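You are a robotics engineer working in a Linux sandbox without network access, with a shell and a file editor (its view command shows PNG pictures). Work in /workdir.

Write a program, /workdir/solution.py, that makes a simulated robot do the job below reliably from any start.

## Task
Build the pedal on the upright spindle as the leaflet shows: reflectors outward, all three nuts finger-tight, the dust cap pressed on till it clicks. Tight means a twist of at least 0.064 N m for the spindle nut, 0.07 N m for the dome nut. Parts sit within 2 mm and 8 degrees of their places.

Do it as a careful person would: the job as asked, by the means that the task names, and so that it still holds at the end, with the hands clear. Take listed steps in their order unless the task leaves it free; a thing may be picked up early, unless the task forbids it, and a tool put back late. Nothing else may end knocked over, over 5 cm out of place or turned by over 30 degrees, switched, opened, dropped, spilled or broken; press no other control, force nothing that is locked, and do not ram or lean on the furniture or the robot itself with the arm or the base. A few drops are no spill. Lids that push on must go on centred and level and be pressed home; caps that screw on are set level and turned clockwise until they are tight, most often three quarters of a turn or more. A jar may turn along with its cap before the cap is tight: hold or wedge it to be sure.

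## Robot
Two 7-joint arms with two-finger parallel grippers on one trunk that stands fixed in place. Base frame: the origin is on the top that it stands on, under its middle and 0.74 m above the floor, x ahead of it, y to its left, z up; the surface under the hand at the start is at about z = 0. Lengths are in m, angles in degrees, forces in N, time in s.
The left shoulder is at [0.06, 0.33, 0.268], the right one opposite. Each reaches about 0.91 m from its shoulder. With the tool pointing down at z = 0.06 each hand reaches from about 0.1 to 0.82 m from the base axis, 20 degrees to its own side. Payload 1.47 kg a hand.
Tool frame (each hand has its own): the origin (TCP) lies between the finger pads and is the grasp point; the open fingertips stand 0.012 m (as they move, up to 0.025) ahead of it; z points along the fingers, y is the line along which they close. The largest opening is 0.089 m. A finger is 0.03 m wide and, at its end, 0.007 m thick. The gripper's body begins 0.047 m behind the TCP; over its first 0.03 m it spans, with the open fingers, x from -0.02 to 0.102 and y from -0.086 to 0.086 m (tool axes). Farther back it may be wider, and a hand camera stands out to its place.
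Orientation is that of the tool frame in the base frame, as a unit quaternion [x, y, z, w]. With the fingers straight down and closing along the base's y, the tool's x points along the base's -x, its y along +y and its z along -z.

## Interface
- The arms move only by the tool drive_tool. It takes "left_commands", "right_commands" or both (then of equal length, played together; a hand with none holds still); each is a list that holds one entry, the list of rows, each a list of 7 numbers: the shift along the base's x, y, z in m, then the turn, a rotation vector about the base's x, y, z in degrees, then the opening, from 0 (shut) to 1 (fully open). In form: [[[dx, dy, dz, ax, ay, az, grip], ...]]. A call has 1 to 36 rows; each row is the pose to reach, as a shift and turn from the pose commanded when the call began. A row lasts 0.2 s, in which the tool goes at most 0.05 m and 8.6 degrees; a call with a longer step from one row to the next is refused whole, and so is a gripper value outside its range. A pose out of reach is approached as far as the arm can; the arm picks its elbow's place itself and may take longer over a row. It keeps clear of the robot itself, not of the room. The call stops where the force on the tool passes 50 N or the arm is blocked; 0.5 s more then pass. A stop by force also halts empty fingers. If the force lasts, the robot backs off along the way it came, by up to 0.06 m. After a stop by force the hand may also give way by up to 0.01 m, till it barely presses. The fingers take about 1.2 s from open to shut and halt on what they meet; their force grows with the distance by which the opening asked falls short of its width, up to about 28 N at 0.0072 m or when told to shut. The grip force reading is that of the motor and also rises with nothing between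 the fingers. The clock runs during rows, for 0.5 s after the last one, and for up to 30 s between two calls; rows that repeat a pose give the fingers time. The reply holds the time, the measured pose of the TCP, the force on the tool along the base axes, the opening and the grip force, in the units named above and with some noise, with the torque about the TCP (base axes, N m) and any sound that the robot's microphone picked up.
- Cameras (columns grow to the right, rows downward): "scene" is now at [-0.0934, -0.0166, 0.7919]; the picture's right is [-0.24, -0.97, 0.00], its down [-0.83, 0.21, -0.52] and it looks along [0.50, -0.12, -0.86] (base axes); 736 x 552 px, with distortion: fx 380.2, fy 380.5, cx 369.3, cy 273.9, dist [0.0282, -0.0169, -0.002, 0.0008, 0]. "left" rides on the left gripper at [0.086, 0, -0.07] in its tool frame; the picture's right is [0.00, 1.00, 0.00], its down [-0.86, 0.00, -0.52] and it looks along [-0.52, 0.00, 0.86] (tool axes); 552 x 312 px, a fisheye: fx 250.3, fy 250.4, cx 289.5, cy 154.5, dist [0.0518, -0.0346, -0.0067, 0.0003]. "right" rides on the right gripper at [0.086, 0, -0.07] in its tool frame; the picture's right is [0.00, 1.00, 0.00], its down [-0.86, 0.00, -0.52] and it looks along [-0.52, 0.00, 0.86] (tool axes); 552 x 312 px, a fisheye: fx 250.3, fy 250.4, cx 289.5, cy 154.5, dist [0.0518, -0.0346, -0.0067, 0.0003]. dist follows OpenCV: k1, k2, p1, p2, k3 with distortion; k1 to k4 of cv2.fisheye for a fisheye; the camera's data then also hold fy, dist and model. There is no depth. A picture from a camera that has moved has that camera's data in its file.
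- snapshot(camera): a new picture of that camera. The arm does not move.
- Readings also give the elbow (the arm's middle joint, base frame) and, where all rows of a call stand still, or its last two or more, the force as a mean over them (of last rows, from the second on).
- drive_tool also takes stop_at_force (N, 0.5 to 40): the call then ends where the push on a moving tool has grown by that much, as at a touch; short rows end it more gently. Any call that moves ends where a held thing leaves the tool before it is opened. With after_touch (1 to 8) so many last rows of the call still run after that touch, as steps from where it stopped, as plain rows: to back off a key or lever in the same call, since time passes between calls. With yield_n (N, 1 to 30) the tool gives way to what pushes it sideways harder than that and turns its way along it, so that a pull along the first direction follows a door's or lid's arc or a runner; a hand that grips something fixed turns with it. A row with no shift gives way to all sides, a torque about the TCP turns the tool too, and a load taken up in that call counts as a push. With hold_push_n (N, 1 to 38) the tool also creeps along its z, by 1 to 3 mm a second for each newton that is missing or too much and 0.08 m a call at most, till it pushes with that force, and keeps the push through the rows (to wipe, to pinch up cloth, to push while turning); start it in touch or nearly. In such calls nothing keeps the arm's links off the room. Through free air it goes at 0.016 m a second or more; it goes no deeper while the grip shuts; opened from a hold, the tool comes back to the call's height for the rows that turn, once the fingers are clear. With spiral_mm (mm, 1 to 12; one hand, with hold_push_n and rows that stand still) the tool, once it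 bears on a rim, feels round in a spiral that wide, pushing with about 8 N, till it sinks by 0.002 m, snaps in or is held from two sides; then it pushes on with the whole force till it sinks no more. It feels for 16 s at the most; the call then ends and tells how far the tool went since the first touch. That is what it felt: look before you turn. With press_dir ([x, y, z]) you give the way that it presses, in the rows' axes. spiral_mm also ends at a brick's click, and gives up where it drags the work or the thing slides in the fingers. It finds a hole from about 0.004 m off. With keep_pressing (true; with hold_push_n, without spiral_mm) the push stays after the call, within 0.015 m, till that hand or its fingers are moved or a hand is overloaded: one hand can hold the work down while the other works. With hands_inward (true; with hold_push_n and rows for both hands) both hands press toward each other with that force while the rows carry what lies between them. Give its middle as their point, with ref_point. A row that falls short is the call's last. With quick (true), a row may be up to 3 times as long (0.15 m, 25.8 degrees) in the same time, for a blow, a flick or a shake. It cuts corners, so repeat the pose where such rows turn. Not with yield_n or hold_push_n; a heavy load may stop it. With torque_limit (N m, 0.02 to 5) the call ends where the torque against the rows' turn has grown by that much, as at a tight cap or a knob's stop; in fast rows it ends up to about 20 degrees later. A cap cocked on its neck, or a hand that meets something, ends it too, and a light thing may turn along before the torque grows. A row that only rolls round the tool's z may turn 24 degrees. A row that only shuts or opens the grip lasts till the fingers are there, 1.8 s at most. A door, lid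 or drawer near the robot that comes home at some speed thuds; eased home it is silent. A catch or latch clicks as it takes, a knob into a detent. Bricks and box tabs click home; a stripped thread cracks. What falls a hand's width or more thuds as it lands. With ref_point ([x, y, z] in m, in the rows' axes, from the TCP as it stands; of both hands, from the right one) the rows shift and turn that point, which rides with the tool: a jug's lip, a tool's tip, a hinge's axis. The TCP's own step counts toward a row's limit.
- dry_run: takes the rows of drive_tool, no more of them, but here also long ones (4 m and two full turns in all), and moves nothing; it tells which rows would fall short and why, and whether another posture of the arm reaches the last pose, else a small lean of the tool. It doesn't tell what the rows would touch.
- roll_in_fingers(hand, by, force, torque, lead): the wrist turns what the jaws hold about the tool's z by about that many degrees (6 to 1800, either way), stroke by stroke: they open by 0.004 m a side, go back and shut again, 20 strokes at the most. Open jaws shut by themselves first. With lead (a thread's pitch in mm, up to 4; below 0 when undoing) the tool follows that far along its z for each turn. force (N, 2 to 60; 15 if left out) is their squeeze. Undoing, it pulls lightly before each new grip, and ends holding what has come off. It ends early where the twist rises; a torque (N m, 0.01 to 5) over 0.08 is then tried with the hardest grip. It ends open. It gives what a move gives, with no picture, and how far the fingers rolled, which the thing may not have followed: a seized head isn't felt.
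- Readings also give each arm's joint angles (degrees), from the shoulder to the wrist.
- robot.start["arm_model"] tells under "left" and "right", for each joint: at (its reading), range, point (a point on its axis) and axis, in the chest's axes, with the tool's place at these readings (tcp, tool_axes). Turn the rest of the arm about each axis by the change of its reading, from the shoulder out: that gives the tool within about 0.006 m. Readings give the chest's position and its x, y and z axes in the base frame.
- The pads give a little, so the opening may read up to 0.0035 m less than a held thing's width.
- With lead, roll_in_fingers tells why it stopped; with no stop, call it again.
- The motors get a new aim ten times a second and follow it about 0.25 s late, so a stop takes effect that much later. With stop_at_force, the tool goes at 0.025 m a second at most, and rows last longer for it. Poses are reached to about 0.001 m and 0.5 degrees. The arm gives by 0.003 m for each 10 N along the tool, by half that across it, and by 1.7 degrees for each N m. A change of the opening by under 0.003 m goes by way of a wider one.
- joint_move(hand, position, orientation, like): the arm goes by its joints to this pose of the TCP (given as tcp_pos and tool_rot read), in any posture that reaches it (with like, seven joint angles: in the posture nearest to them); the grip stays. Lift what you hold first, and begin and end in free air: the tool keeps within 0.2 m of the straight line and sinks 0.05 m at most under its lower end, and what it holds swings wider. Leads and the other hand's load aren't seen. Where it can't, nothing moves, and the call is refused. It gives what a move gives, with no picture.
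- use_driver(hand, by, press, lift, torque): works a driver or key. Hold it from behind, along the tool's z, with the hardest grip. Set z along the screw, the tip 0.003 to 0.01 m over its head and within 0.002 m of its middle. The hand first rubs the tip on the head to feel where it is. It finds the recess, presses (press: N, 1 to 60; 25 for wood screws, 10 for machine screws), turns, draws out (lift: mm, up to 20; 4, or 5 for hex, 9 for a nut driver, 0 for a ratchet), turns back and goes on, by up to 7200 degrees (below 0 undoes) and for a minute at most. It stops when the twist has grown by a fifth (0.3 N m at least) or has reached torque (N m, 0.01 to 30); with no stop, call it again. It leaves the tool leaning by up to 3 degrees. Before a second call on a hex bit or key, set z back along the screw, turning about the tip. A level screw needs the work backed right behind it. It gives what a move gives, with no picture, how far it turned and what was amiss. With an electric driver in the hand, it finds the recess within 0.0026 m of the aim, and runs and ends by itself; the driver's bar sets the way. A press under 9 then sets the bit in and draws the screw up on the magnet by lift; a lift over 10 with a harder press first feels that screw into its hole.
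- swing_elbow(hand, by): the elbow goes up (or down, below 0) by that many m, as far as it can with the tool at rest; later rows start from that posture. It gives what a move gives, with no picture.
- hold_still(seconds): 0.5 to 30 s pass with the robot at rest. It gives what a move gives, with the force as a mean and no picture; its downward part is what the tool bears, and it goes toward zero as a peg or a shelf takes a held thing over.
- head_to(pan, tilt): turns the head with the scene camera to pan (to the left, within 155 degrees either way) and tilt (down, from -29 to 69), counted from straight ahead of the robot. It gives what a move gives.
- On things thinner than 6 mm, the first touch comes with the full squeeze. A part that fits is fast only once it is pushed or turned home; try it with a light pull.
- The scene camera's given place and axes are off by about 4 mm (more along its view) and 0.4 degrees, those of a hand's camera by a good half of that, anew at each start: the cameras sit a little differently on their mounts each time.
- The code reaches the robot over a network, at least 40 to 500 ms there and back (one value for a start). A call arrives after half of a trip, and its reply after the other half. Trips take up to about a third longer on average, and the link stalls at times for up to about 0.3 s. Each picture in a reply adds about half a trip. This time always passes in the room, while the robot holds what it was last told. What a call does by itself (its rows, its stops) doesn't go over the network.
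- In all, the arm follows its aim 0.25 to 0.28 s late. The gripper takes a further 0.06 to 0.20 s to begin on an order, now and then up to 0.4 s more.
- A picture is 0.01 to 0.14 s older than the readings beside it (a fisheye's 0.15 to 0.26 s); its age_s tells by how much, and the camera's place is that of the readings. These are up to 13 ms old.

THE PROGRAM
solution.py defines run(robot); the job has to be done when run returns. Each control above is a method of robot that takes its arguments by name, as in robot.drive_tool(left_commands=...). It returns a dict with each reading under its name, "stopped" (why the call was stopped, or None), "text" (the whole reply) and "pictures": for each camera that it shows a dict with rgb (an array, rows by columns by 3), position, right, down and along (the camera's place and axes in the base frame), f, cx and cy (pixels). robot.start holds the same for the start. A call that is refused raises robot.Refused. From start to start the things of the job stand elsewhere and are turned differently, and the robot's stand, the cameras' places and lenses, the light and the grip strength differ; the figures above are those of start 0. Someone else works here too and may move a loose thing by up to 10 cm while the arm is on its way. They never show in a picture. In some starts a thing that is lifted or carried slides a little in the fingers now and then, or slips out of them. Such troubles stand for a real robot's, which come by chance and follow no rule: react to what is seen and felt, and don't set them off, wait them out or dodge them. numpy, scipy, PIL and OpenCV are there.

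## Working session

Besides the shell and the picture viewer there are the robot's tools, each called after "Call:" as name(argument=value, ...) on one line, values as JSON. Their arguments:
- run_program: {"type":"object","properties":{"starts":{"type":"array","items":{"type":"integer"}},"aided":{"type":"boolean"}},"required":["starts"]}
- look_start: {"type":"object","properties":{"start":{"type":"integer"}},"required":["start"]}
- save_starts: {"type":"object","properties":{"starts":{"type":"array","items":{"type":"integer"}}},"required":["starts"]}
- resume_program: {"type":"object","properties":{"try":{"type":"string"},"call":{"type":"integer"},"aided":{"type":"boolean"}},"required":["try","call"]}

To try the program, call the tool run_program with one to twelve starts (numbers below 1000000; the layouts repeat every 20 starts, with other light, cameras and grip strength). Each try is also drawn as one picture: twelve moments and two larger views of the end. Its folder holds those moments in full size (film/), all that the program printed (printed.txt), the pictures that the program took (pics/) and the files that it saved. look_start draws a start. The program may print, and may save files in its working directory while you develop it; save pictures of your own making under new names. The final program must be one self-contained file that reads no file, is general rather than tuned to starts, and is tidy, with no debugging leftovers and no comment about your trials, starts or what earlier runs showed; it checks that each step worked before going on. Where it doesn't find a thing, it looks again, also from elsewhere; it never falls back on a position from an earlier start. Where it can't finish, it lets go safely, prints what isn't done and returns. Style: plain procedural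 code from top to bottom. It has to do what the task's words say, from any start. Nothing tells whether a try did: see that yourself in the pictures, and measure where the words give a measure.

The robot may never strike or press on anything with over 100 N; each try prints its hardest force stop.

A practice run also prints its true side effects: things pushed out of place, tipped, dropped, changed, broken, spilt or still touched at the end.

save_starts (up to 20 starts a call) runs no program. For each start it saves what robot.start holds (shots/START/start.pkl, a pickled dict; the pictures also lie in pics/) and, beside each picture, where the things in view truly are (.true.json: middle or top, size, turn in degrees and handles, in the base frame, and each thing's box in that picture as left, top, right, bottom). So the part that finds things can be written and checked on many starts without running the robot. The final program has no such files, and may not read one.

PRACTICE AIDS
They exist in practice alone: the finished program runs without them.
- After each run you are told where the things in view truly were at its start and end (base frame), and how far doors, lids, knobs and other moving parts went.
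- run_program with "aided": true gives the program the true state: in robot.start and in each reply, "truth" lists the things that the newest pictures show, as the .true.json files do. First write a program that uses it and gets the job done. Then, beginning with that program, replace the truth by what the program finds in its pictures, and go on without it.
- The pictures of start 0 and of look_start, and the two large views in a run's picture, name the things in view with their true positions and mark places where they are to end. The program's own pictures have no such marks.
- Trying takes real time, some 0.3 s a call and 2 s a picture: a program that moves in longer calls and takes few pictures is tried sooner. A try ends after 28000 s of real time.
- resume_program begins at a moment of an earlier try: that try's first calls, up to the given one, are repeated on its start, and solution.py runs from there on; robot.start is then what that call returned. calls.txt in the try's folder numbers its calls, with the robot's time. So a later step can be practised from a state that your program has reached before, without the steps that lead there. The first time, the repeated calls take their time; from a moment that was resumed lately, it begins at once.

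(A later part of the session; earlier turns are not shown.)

View /workdir/pics/nutpics.png

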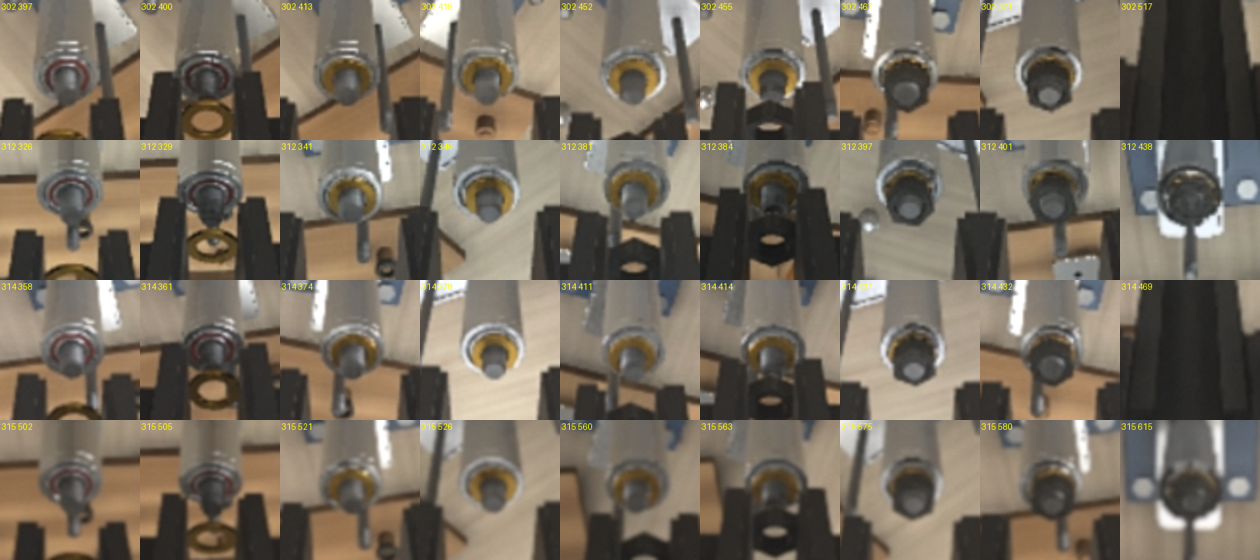

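Call:
run_program(starts=[300,301,303,307,308,310,311,313,317,318])

```text
start 300: the program ran to its end; ended at 1948 s after 1152 calls; force stops 0; side effects: none; picture: runs/049_start300/film.png
truly, at the start (base frame, m): large bearing middle [0.286, 0.059, 0.025], turned -90.0 degrees; pedal barrel middle [0.42, 0.025, 0.052], turned -90.0 degrees; small bearing middle [0.286, -0.009, 0.025], turned -90.0 degrees; brass washer middle [0.346, 0.059, 0.023], turned -90.0 degrees; pedal end plate middle [0.295, -0.258, 0.019], turned -87.0 degrees; rubber tread middle [0.486, -0.225, 0.031], turned -55.0 degrees; amber reflector middle [0.35, -0.287, 0.041], turned 3.0 degrees; rubber tread middle [0.453, -0.128, 0.031], turned 159.0 degrees; amber reflector middle [0.347, -0.223, 0.041], turned 3.0 degrees; spindle nut middle [0.346, -0.009, 0.025], turned -90.0 degrees; dust cap middle [0.24, -0.089, 0.01], turned 60.0 degrees; dome nut middle [0.362, -0.359, 0.007], turned 98.0 degrees; dome nut middle [0.501, -0.139, 0.007], turned -40.0 degrees; spoke guard middle [0.451, 0.16, 0.077], turned -90.0 degrees; shiny twenty-eight-tooth sprocket middle [0.403, 0.16, 0.065], turned -90.0 degrees; shiny sixteen-tooth sprocket middle [0.354, 0.16, 0.041], turned -90.0 degrees
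truly, at the end (base frame, m): large bearing middle [0.348, -0.13, 0.039], turned -107.0 degrees; pedal barrel middle [0.349, -0.129, 0.078], turned -90.0 degrees; small bearing middle [0.348, -0.13, 0.118], turned -99.0 degrees; brass washer middle [0.348, -0.13, 0.122], turned -106.0 degrees; pedal end plate middle [0.348, -0.129, 0.109], turned -90.0 degrees; rubber tread middle [0.348, -0.158, 0.077], turned -88.0 degrees; amber reflector middle [0.349, -0.167, 0.076], turned 91.0 degrees; rubber tread middle [0.349, -0.1, 0.077], turned 90.0 degrees; amber reflector middle [0.349, -0.092, 0.076], turned 90.0 degrees; spindle nut middle [0.348, -0.13, 0.126], turned -169.0 degrees; dust cap middle [0.348, -0.13, 0.127], turned -12.0 degrees; dome nut middle [0.349, -0.1, 0.117], turned -132.0 degrees; dome nut middle [0.348, -0.158, 0.117], turned -16.0 degrees; peg board middle [0.326, -0.256, 0.012], turned -87.0 degrees; peg board middle [0.357, 0.022, 0.019], turned -91.0 degrees; lockring middle [0.253, 0.45, 0.007], turned -90.0 degrees
The pedal is built.

start 301: the program ran to its end; ended at 1914 s after 1321 calls; force stops 0; side effects: none; picture: runs/049_start301/film.png
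truly, at the start (base frame, m): large bearing middle [0.328, 0.097, 0.025], turned -92.0 degrees; pedal barrel middle [0.245, -0.034, 0.042], turned 74.0 degrees; small bearing middle [0.325, 0.03, 0.025], turned -92.0 degrees; brass washer middle [0.388, 0.095, 0.023], turned -92.0 degrees; pedal end plate middle [0.379, -0.254, 0.019], turned -91.0 degrees; rubber tread middle [0.261, -0.206, 0.031], turned -145.0 degrees; amber reflector middle [0.432, -0.286, 0.041], turned -1.0 degrees; rubber tread middle [0.246, -0.15, 0.031], turned 2.0 degrees; amber reflector middle [0.433, -0.222, 0.041], turned -1.0 degrees; spindle nut middle [0.385, 0.027, 0.025], turned -92.0 degrees; dust cap middle [0.269, -0.269, 0.01], turned -115.0 degrees; dome nut middle [0.175, -0.353, 0.007], turned -26.0 degrees; dome nut middle [0.485, -0.165, 0.007], turned 5.0 degrees; spoke guard middle [0.451, 0.21, 0.077], turned -90.0 degrees; shiny twenty-eight-tooth sprocket middle [0.403, 0.21, 0.065], turned -90.0 degrees; peg board middle [0.399, 0.061, 0.019], turned -92.0 degrees
truly, at the end (base frame, m): large bearing middle [0.348, -0.08, 0.039], turned -94.0 degrees; pedal barrel middle [0.348, -0.079, 0.078], turned 91.0 degrees; small bearing middle [0.348, -0.08, 0.118], turned -101.0 degrees; brass washer middle [0.348, -0.08, 0.122], turned -119.0 degrees; pedal end plate middle [0.348, -0.079, 0.109], turned -90.0 degrees; rubber tread middle [0.348, -0.05, 0.077], turned 90.0 degrees; amber reflector middle [0.348, -0.042, 0.076], turned 90.0 degrees; rubber tread middle [0.348, -0.108, 0.077], turned -89.0 degrees; amber reflector middle [0.349, -0.117, 0.076], turned 90.0 degrees; spindle nut middle [0.348, -0.08, 0.126], turned 95.0 degrees; dust cap middle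 [0.348, -0.079, 0.126], turned -177.0 degrees; dome nut middle [0.348, -0.108, 0.117], turned 47.0 degrees; dome nut middle [0.348, -0.05, 0.117], turned 45.0 degrees; peg board middle [0.399, 0.061, 0.019], turned -92.0 degrees; axle end cap middle [0.253, 0.42, 0.01], turned -90.0 degrees; sprocket spacer middle [0.257, 0.332, 0.027], turned -90.0 degrees
Trying again: the dust cap slipped out of the fingers.
The pedal is built.

start 303: the program ran to its end; ended at 1838 s after 1162 calls; force stops 0; side effects: none; picture: runs/049_start303/film.png
truly, at the start (base frame, m): large bearing middle [0.308, -0.002, 0.025], turned -91.0 degrees; pedal barrel middle [0.286, -0.145, 0.043], turned 6.0 degrees; small bearing middle [0.307, -0.07, 0.025], turned -91.0 degrees; pedal end plate middle [0.347, -0.322, 0.019], turned -105.0 degrees; rubber tread middle [0.464, -0.168, 0.031], turned 4.0 degrees; amber reflector middle [0.39, -0.367, 0.041], turned -15.0 degrees; rubber tread middle [0.177, -0.11, 0.031], turned 180.0 degrees; amber reflector middle [0.407, -0.305, 0.041], turned -15.0 degrees; spindle nut middle [0.367, -0.072, 0.025], turned -91.0 degrees; dust cap middle [0.088, -0.081, 0.01], turned -144.0 degrees; dome nut middle [0.393, -0.397, 0.017], turned -141.0 degrees; shiny twenty-eight-tooth sprocket middle [0.403, 0.11, 0.065], turned -90.0 degrees; spoke guard middle [0.451, 0.11, 0.077], turned -90.0 degrees; shiny twenty-tooth sprocket middle [0.306, 0.11, 0.049], turned -90.0 degrees; leaflet middle [0.447, -0.71, 0.133], turned -90.0 degrees; shiny sixteen-tooth sprocket middle [0.354, 0.11, 0.041], turned -90.0 degrees
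truly, at the end (base frame, m): large bearing middle [0.348, -0.18, 0.039], turned -101.0 degrees; pedal barrel middle [0.348, -0.18, 0.078], turned -90.0 degrees; small bearing middle [0.348, -0.18, 0.118], turned -124.0 degrees; pedal end plate middle [0.348, -0.18, 0.109], turned -90.0 degrees; rubber tread middle [0.348, -0.209, 0.077], turned -89.0 degrees; amber reflector middle [0.349, -0.217, 0.076], turned 91.0 degrees; rubber tread middle [0.348, -0.151, 0.077], turned 90.0 degrees; amber reflector middle [0.348, -0.143, 0.076], turned 90.0 degrees; dust cap middle [0.348, -0.18, 0.126], turned -171.0 degrees; dome nut middle [0.348, -0.151, 0.117], turned -76.0 degrees; dome nut middle [0.348, -0.209, 0.117], turned -75.0 degrees; peg board middle [0.379, -0.038, 0.019], turned -91.0 degrees; peg board middle [0.376, -0.331, 0.012], turned -105.0 degrees; leaflet middle [0.617, -0.203, 0.133], turned -87.0 degrees; lockring middle [0.253, 0.4, 0.007], turned -90.0 degrees; peg board middle [0.353, 0.488, 0.015], turned -90.0 degrees
The pedal is built.

start 307: the program ran to its end; ended at 1992 s after 1243 calls; force stops 0; side effects: none; picture: runs/049_start307/film.png
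truly, at the start (base frame, m): large bearing middle [0.237, 0.023, 0.025], turned -85.0 degrees; pedal barrel middle [0.113, -0.132, 0.042], turned 2.0 degrees; small bearing middle [0.243, -0.044, 0.025], turned -85.0 degrees; brass washer middle [0.297, 0.028, 0.023], turned -85.0 degrees; pedal end plate middle [0.226, -0.303, 0.019], turned -83.0 degrees; rubber tread middle [0.204, -0.421, 0.012], turned -157.0 degrees; amber reflector middle [0.283, -0.329, 0.041], turned 7.0 degrees; rubber tread middle [0.404, -0.28, 0.031], turned -59.0 degrees; amber reflector middle [0.276, -0.265, 0.041], turned 7.0 degrees; spindle nut middle [0.302, -0.04, 0.025], turned -85.0 degrees; dust cap middle [0.403, -0.197, 0.01], turned -26.0 degrees; dome nut middle [0.223, -0.175, 0.007], turned 36.0 degrees; dome nut middle [0.472, -0.385, 0.007], turned 134.0 degrees; leaflet middle [0.397, -0.66, 0.133], turned -90.0 degrees; spoke guard middle [0.401, 0.16, 0.077], turned -90.0 degrees; shiny twenty-eight-tooth sprocket middle [0.353, 0.16, 0.065], turned -90.0 degrees
truly, at the end (base frame, m): large bearing middle [0.298, -0.13, 0.039], turned -104.0 degrees; pedal barrel middle [0.298, -0.13, 0.078], turned -90.0 degrees; small bearing middle [0.298, -0.13, 0.118], turned -101.0 degrees; brass washer middle [0.298, -0.13, 0.122], turned -101.0 degrees; pedal end plate middle [0.298, -0.13, 0.109], turned -90.0 degrees; rubber tread middle [0.298, -0.101, 0.077], turned 90.0 degrees; amber reflector middle [0.298, -0.168, 0.076], turned 89.0 degrees; rubber tread middle [0.298, -0.159, 0.077], turned -91.0 degrees; amber reflector middle [0.298, -0.092, 0.076], turned 90.0 degrees; spindle nut middle [0.298, -0.13, 0.126], turned -88.0 degrees; dust cap middle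 [0.298, -0.13, 0.126], turned 16.0 degrees; dome nut middle [0.298, -0.101, 0.117], turned -14.0 degrees; dome nut middle [0.298, -0.159, 0.117], turned -74.0 degrees; peg board middle [0.312, -0.005, 0.019], turned -85.0 degrees; leaflet middle [0.568, -0.117, 0.133], turned -93.0 degrees; lockring middle [0.203, 0.45, 0.007], turned -90.0 degrees
Trying again: the fingers missed the dome nut.
The pedal is built.

start 308: the program ran to its end; ended at 1956 s after 1300 calls; force stops 0; side effects: none; picture: runs/049_start308/film.png
truly, at the start (base frame, m): large bearing middle [0.312, 0.047, 0.025], turned -91.0 degrees; pedal barrel middle [0.473, -0.026, 0.052], turned 59.0 degrees; small bearing middle [0.311, -0.021, 0.025], turned -91.0 degrees; pedal end plate middle [0.317, -0.257, 0.019], turned -108.0 degrees; rubber tread middle [0.426, -0.136, 0.031], turned 162.0 degrees; amber reflector middle [0.359, -0.304, 0.041], turned -18.0 degrees; rubber tread middle [0.488, -0.291, 0.012], turned -8.0 degrees; amber reflector middle [0.379, -0.243, 0.041], turned -18.0 degrees; spindle nut middle [0.371, -0.023, 0.025], turned -91.0 degrees; dust cap middle [0.241, -0.128, 0.01], turned 140.0 degrees; dome nut middle [0.186, -0.092, 0.007], turned 100.0 degrees; shiny twenty-eight-tooth sprocket middle [0.403, 0.16, 0.065], turned -90.0 degrees; shiny twenty-tooth sprocket middle [0.306, 0.16, 0.049], turned -90.0 degrees; spoke guard middle [0.451, 0.16, 0.077], turned -90.0 degrees; shiny sixteen-tooth sprocket middle [0.354, 0.16, 0.041], turned -90.0 degrees; shiny twelve-tooth sprocket middle [0.257, 0.162, 0.033], turned -90.0 degrees
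truly, at the end (base frame, m): large bearing middle [0.348, -0.13, 0.039], turned -82.0 degrees; pedal barrel middle [0.348, -0.13, 0.078], turned 91.0 degrees; small bearing middle [0.348, -0.13, 0.118], turned -101.0 degrees; pedal end plate middle [0.348, -0.13, 0.109], turned -90.0 degrees; rubber tread middle [0.348, -0.1, 0.077], turned 89.0 degrees; amber reflector middle [0.349, -0.167, 0.076], turned 92.0 degrees; rubber tread middle [0.349, -0.158, 0.077], turned -88.0 degrees; amber reflector middle [0.348, -0.092, 0.076], turned 90.0 degrees; dust cap middle [0.348, -0.129, 0.127], turned 49.0 degrees; dome nut middle [0.349, -0.159, 0.117], turned 44.0 degrees; dome nut middle [0.348, -0.101, 0.117], turned 166.0 degrees; peg board middle [0.347, -0.266, 0.012], turned -108.0 degrees; peg board middle [0.383, 0.011, 0.019], turned -91.0 degrees; leaflet middle [0.619, -0.122, 0.133], turned -90.0 degrees; lockring middle [0.253, 0.45, 0.007], turned -90.0 degrees; axle end cap middle [0.253, 0.37, 0.01], turned -90.0 degrees
Trying again: the dome nut is not where it was.
The pedal is built.

start 310: the program ran to its end; ended at 2023 s after 1271 calls; force stops 0; side effects: none; picture: runs/049_start310/film.png
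truly, at the start (base frame, m): large bearing middle [0.095, 0.058, 0.025], turned -80.0 degrees; pedal barrel middle [0.339, 0.019, 0.042], turned 35.0 degrees; small bearing middle [0.108, -0.009, 0.025], turned -80.0 degrees; brass washer middle [0.154, 0.069, 0.023], turned -80.0 degrees; pedal end plate middle [0.221, -0.277, 0.019], turned -91.0 degrees; rubber tread middle [0.386, -0.08, 0.031], turned -107.0 degrees; amber reflector middle [0.274, -0.31, 0.041], turned -1.0 degrees; rubber tread middle [0.073, -0.189, 0.031], turned 9.0 degrees; amber reflector middle [0.275, -0.246, 0.041], turned -1.0 degrees; spindle nut middle [0.167, 0.002, 0.025], turned -80.0 degrees; dust cap middle [0.333, -0.09, 0.01], turned -53.0 degrees; dome nut middle [0.147, -0.099, 0.007], turned 155.0 degrees; dome nut middle [0.392, -0.128, 0.007], turned -121.0 degrees; spoke guard middle [0.351, 0.21, 0.077], turned -90.0 degrees; leaflet middle [0.53, -0.056, 0.133], turned -92.0 degrees; shiny twenty-eight-tooth sprocket middle [0.303, 0.21, 0.065], turned -90.0 degrees
truly, at the end (base frame, m): large bearing middle [0.248, -0.08, 0.039], turned -125.0 degrees; pedal barrel middle [0.248, -0.079, 0.078], turned 91.0 degrees; small bearing middle [0.248, -0.08, 0.118], turned 146.0 degrees; brass washer middle [0.248, -0.08, 0.122], turned -90.0 degrees; pedal end plate middle [0.248, -0.079, 0.109], turned 90.0 degrees; rubber tread middle [0.248, -0.051, 0.077], turned 91.0 degrees; amber reflector middle [0.249, -0.117, 0.076], turned 91.0 degrees; rubber tread middle [0.248, -0.108, 0.077], turned -89.0 degrees; amber reflector middle [0.247, -0.042, 0.076], turned 91.0 degrees; spindle nut middle [0.248, -0.08, 0.126], turned -105.0 degrees; dust cap middle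 [0.248, -0.079, 0.126], turned 33.0 degrees; dome nut middle [0.248, -0.108, 0.117], turned -135.0 degrees; dome nut middle [0.248, -0.05, 0.117], turned -132.0 degrees; peg board middle [0.172, 0.038, 0.019], turned -80.0 degrees; sprocket spacer middle [0.221, 0.332, 0.027], turned -90.0 degrees; sprocket spacer middle [0.285, 0.332, 0.027], turned -90.0 degrees
Trying again: the tread slipped out of the fingers.
The pedal is built.

start 311: the program ran to its end; ended at 1944 s after 1326 calls; force stops 0; side effects: none; picture: runs/049_start311/film.png
truly, at the start (base frame, m): large bearing middle [0.286, 0.059, 0.025], turned -90.0 degrees; pedal barrel middle [0.439, -0.172, 0.042], turned 54.0 degrees; small bearing middle [0.286, -0.009, 0.025], turned -90.0 degrees; brass washer middle [0.346, 0.059, 0.023], turned -90.0 degrees; pedal end plate middle [0.218, -0.316, 0.019], turned -75.0 degrees; rubber tread middle [0.265, -0.148, 0.012], turned -75.0 degrees; amber reflector middle [0.279, -0.333, 0.041], turned 15.0 degrees; rubber tread middle [0.408, -0.083, 0.031], turned -169.0 degrees; amber reflector middle [0.262, -0.271, 0.041], turned 15.0 degrees; spindle nut middle [0.346, -0.009, 0.025], turned -90.0 degrees; dust cap middle [0.537, 0.106, 0.01], turned -155.0 degrees; dome nut middle [0.475, -0.407, 0.007], turned 61.0 degrees; dome nut middle [0.284, -0.077, 0.007], turned 39.0 degrees; spoke guard middle [0.451, 0.16, 0.077], turned -90.0 degrees; shiny twenty-eight-tooth sprocket middle [0.403, 0.16, 0.065], turned -90.0 degrees; shiny sixteen-tooth sprocket middle [0.354, 0.16, 0.041], turned -90.0 degrees
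truly, at the end (base frame, m): large bearing middle [0.348, -0.13, 0.039], turned -123.0 degrees; pedal barrel middle [0.348, -0.13, 0.078], turned 91.0 degrees; small bearing middle [0.348, -0.13, 0.118], turned -101.0 degrees; brass washer middle [0.348, -0.13, 0.122], turned -99.0 degrees; pedal end plate middle [0.349, -0.13, 0.109], turned -90.0 degrees; rubber tread middle [0.348, -0.101, 0.077], turned 90.0 degrees; amber reflector middle [0.348, -0.093, 0.076], turned 90.0 degrees; rubber tread middle [0.349, -0.159, 0.077], turned -90.0 degrees; amber reflector middle [0.349, -0.167, 0.076], turned 90.0 degrees; spindle nut middle [0.348, -0.13, 0.126], turned -105.0 degrees; dust cap middle [0.349, -0.13, 0.126], turned -162.0 degrees; dome nut middle [0.348, -0.101, 0.117], turned 165.0 degrees; dome nut middle [0.349, -0.159, 0.117], turned -5.0 degrees; peg board middle [0.358, 0.025, 0.019], turned -90.0 degrees; lockring middle [0.253, 0.45, 0.007], turned -90.0 degrees; axle end cap middle [0.253, 0.37, 0.01], turned -90.0 degrees
The pedal is built.

start 313: the program ran to its end; ended at 1782 s after 1123 calls; force stops 0; side effects: none; picture: runs/049_start313/film.png
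truly, at the start (base frame, m): large bearing middle [0.195, 0.05, 0.025], turned -91.0 degrees; pedal barrel middle [0.031, -0.155, 0.042], turned -51.0 degrees; small bearing middle [0.194, -0.018, 0.025], turned -91.0 degrees; brass washer middle [0.255, 0.048, 0.023], turned -91.0 degrees; pedal end plate middle [0.224, -0.3, 0.019], turned -93.0 degrees; rubber tread middle [0.406, -0.377, 0.031], turned 30.0 degrees; amber reflector middle [0.277, -0.335, 0.041], turned -3.0 degrees; rubber tread middle [0.363, -0.179, 0.031], turned 64.0 degrees; amber reflector middle [0.28, -0.271, 0.041], turned -3.0 degrees; spindle nut middle [0.254, -0.02, 0.025], turned -91.0 degrees; dust cap middle [0.309, -0.165, 0.01], turned -128.0 degrees; dome nut middle [0.324, -0.096, 0.007], turned 60.0 degrees; dome nut middle [0.324, -0.256, 0.017], turned 119.0 degrees; leaflet middle [0.505, -0.108, 0.133], turned -91.0 degrees; spoke guard middle [0.351, 0.16, 0.077], turned -90.0 degrees; shiny twenty-eight-tooth sprocket middle [0.303, 0.16, 0.065], turned -90.0 degrees
truly, at the end (base frame, m): large bearing middle [0.248, -0.13, 0.039], turned -101.0 degrees; pedal barrel middle [0.249, -0.13, 0.078], turned -90.0 degrees; small bearing middle [0.248, -0.13, 0.118], turned -101.0 degrees; brass washer middle [0.248, -0.13, 0.122], turned -100.0 degrees; pedal end plate middle [0.249, -0.129, 0.109], turned 90.0 degrees; rubber tread middle [0.249, -0.159, 0.077], turned -90.0 degrees; amber reflector middle [0.249, -0.167, 0.076], turned 89.0 degrees; rubber tread middle [0.249, -0.1, 0.077], turned 90.0 degrees; amber reflector middle [0.249, -0.092, 0.076], turned 90.0 degrees; spindle nut middle [0.248, -0.13, 0.126], turned -104.0 degrees; dust cap middle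 [0.249, -0.13, 0.126], turned 168.0 degrees; dome nut middle [0.249, -0.159, 0.117], turned 46.0 degrees; dome nut middle [0.248, -0.101, 0.117], turned -72.0 degrees; peg board middle [0.266, 0.014, 0.019], turned -91.0 degrees; leaflet middle [0.505, -0.108, 0.133], turned -91.0 degrees; peg board middle [0.255, -0.301, 0.012], turned -92.0 degrees
The pedal is built.

start 317: the program ran to its end; ended at 1968 s after 1352 calls; force stops 0; side effects: none; picture: runs/049_start317/film.png
truly, at the start (base frame, m): large bearing middle [0.193, -0.02, 0.025], turned -82.0 degrees; pedal barrel middle [0.45, -0.08, 0.042], turned -179.0 degrees; small bearing middle [0.202, -0.087, 0.025], turned -82.0 degrees; brass washer middle [0.253, -0.012, 0.023], turned -82.0 degrees; pedal end plate middle [0.324, -0.311, 0.019], turned -93.0 degrees; rubber tread middle [0.361, -0.453, 0.031], turned -128.0 degrees; amber reflector middle [0.377, -0.346, 0.041], turned -3.0 degrees; rubber tread middle [0.139, -0.24, 0.031], turned -97.0 degrees; amber reflector middle [0.38, -0.282, 0.041], turned -3.0 degrees; spindle nut middle [0.262, -0.079, 0.025], turned -82.0 degrees; dust cap middle [0.161, -0.367, 0.01], turned 115.0 degrees; dome nut middle [0.463, -0.425, 0.007], turned -147.0 degrees; dome nut middle [0.493, -0.175, 0.007], turned -41.0 degrees; spoke guard middle [0.451, 0.11, 0.077], turned -90.0 degrees; shiny twenty-eight-tooth sprocket middle [0.403, 0.11, 0.065], turned -90.0 degrees; shiny sixteen-tooth sprocket middle [0.354, 0.11, 0.041], turned -90.0 degrees
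truly, at the end (base frame, m): large bearing middle [0.348, -0.18, 0.039], turned -125.0 degrees; pedal barrel middle [0.348, -0.179, 0.078], turned 90.0 degrees; small bearing middle [0.348, -0.18, 0.118], turned -124.0 degrees; brass washer middle [0.348, -0.18, 0.122], turned -107.0 degrees; pedal end plate middle [0.348, -0.18, 0.109], turned -90.0 degrees; rubber tread middle [0.348, -0.151, 0.077], turned 90.0 degrees; amber reflector middle [0.348, -0.217, 0.076], turned 92.0 degrees; rubber tread middle [0.348, -0.209, 0.077], turned -88.0 degrees; amber reflector middle [0.347, -0.142, 0.076], turned 91.0 degrees; spindle nut middle [0.348, -0.18, 0.126], turned -105.0 degrees; dust cap middle [0.348, -0.179, 0.127], turned 86.0 degrees; dome nut middle [0.348, -0.208, 0.117], turned -74.0 degrees; dome nut middle [0.348, -0.15, 0.117], turned -76.0 degrees; peg board middle [0.355, -0.312, 0.012], turned -93.0 degrees; peg board middle [0.269, -0.044, 0.019], turned -82.0 degrees; lockring middle [0.253, 0.4, 0.007], turned -90.0 degrees
The pedal is built.

start 318: the program ran to its end; ended at 2164 s after 1446 calls; force stops 0; side effects: none; picture: runs/049_start318/film.png
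truly, at the start (base frame, m): large bearing middle [0.167, 0.053, 0.025], turned -94.0 degrees; pedal barrel middle [0.202, -0.138, 0.042], turned -96.0 degrees; small bearing middle [0.162, -0.015, 0.025], turned -94.0 degrees; brass washer middle [0.227, 0.049, 0.023], turned -94.0 degrees; pedal end plate middle [0.235, -0.284, 0.019], turned -100.0 degrees; rubber tread middle [0.265, -0.14, 0.037], turned -177.0 degrees; amber reflector middle [0.283, -0.325, 0.041], turned -10.0 degrees; rubber tread middle [0.369, -0.148, 0.031], turned 72.0 degrees; amber reflector middle [0.294, -0.262, 0.041], turned -10.0 degrees; spindle nut middle [0.222, -0.019, 0.025], turned -94.0 degrees; dust cap middle [0.061, -0.077, 0.01], turned 18.0 degrees; dome nut middle [0.402, -0.375, 0.007], turned -44.0 degrees; dome nut middle [0.203, -0.42, 0.007], turned -90.0 degrees; leaflet middle [0.397, -0.66, 0.133], turned -90.0 degrees; white seal middle [0.134, -0.505, 0.019], turned -90.0 degrees; spoke guard middle [0.401, 0.16, 0.077], turned -90.0 degrees
truly, at the end (base frame, m): large bearing middle [0.298, -0.13, 0.039], turned -121.0 degrees; pedal barrel middle [0.298, -0.13, 0.078], turned -90.0 degrees; small bearing middle [0.298, -0.13, 0.118], turned -124.0 degrees; brass washer middle [0.298, -0.13, 0.122], turned -98.0 degrees; pedal end plate middle [0.298, -0.13, 0.109], turned -90.0 degrees; rubber tread middle [0.298, -0.101, 0.077], turned 89.0 degrees; amber reflector middle [0.297, -0.092, 0.076], turned 89.0 degrees; rubber tread middle [0.298, -0.159, 0.077], turned -92.0 degrees; amber reflector middle [0.298, -0.168, 0.076], turned 89.0 degrees; spindle nut middle [0.298, -0.13, 0.126], turned -120.0 degrees; dust cap middle [0.298, -0.13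, 0.126], turned -48.0 degrees; dome nut middle [0.298, -0.159, 0.117], turned -72.0 degrees; dome nut middle [0.298, -0.101, 0.117], turned 47.0 degrees; peg board middle [0.236, 0.015, 0.019], turned -94.0 degrees; peg board middle [0.267, -0.288, 0.012], turned -100.0 degrees; lockring middle [0.203, 0.45, 0.007], turned -90.0 degrees
Trying again: the barrel slipped out of the fingers.
The pedal is built.
```

```bash
cd /workdir && python3 dev/nutpics.py 049_start303:0.348,-0.18 049_start308:0.348,-0.13 049_start318:0.298,-0.13; cmp solution.py runs/049_start318/solution.py && cmp solution.py runs/048_start302/solution.py && echo "solution.py is the tested file"; grep -nE "^(import|from) |open\(|pickle|truth|print\(" solution.py
```

```text
solution.py is the tested file
6:from contextlib import suppress
7:from functools import lru_cache
8:from itertools import islice, product
9:from types import SimpleNamespace
11:import cv2
12:import numpy as np
13:from scipy import ndimage
14:from scipy.spatial import ConvexHull
15:from scipy.spatial.transform import Rotation
1806:            print(f"Trying again: {why}.")
1842:            print(f"Trying again: {why}.")
2412:            print(f"Trying again: {why}.")
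2449:        print("The pedal is built.")
2452:        print(f"Not done: {left}, because {why}.")
```

View /workdir/pics/nutpics.png

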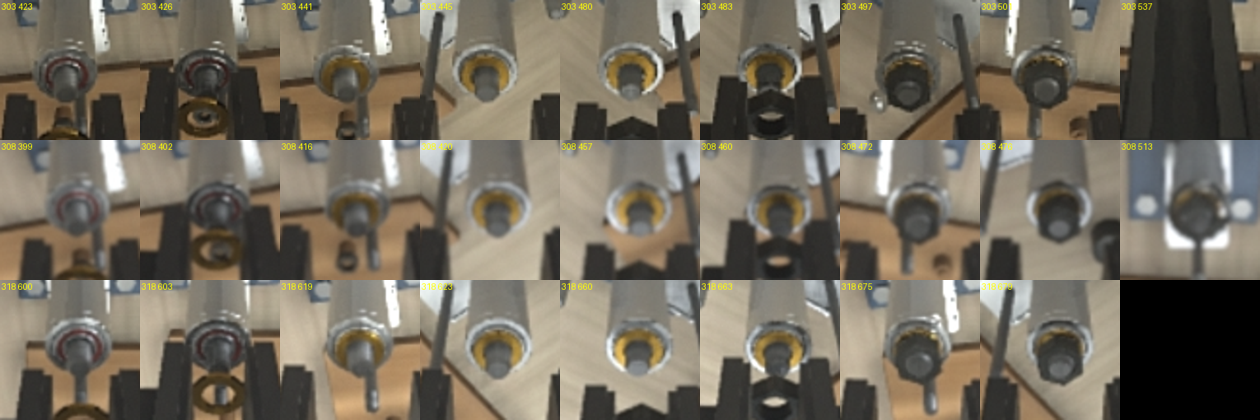

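View /workdir/runs/049_start318/film.png

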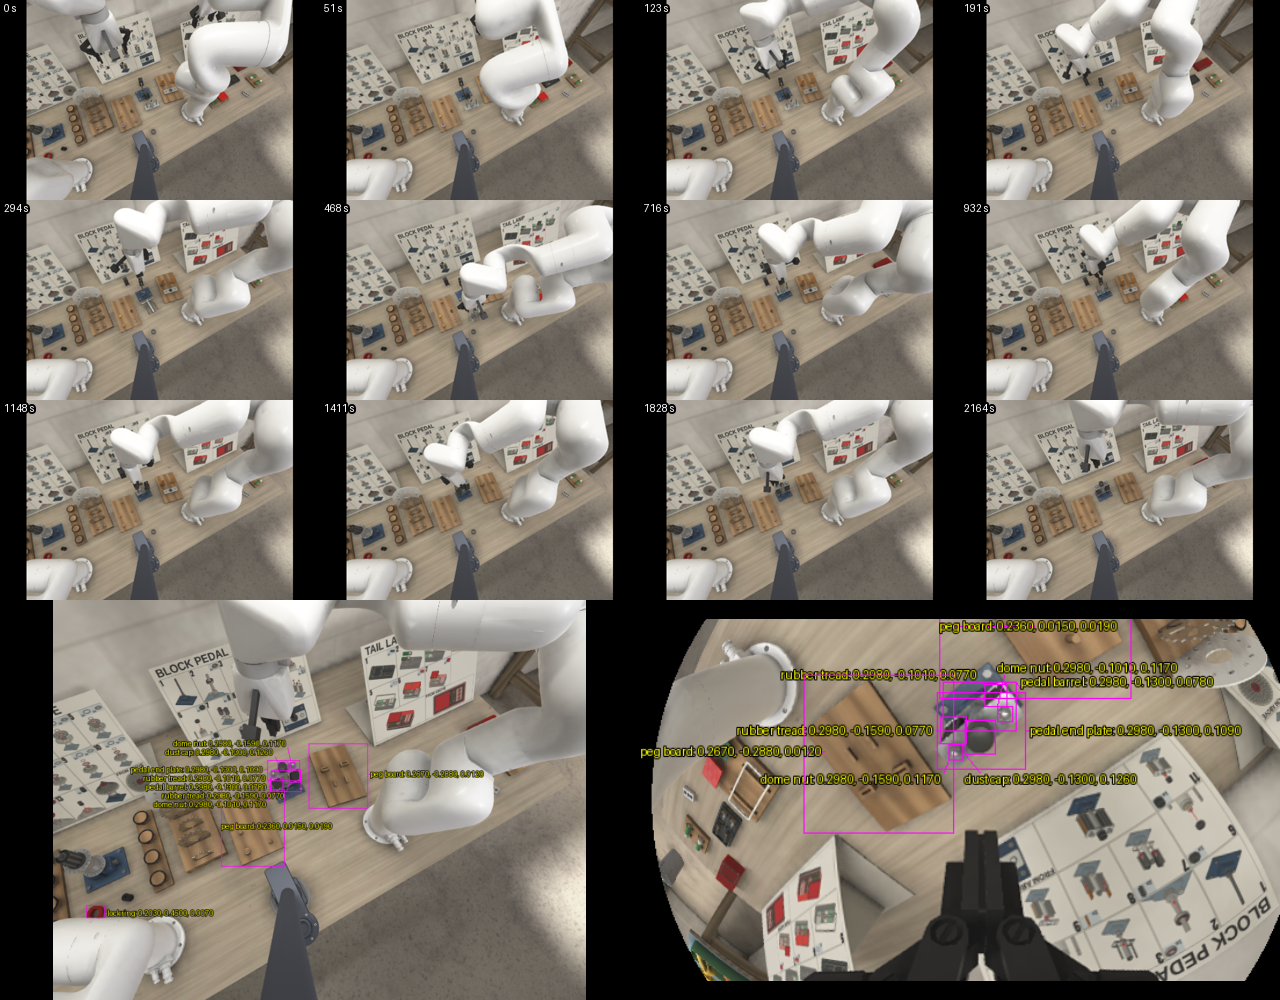

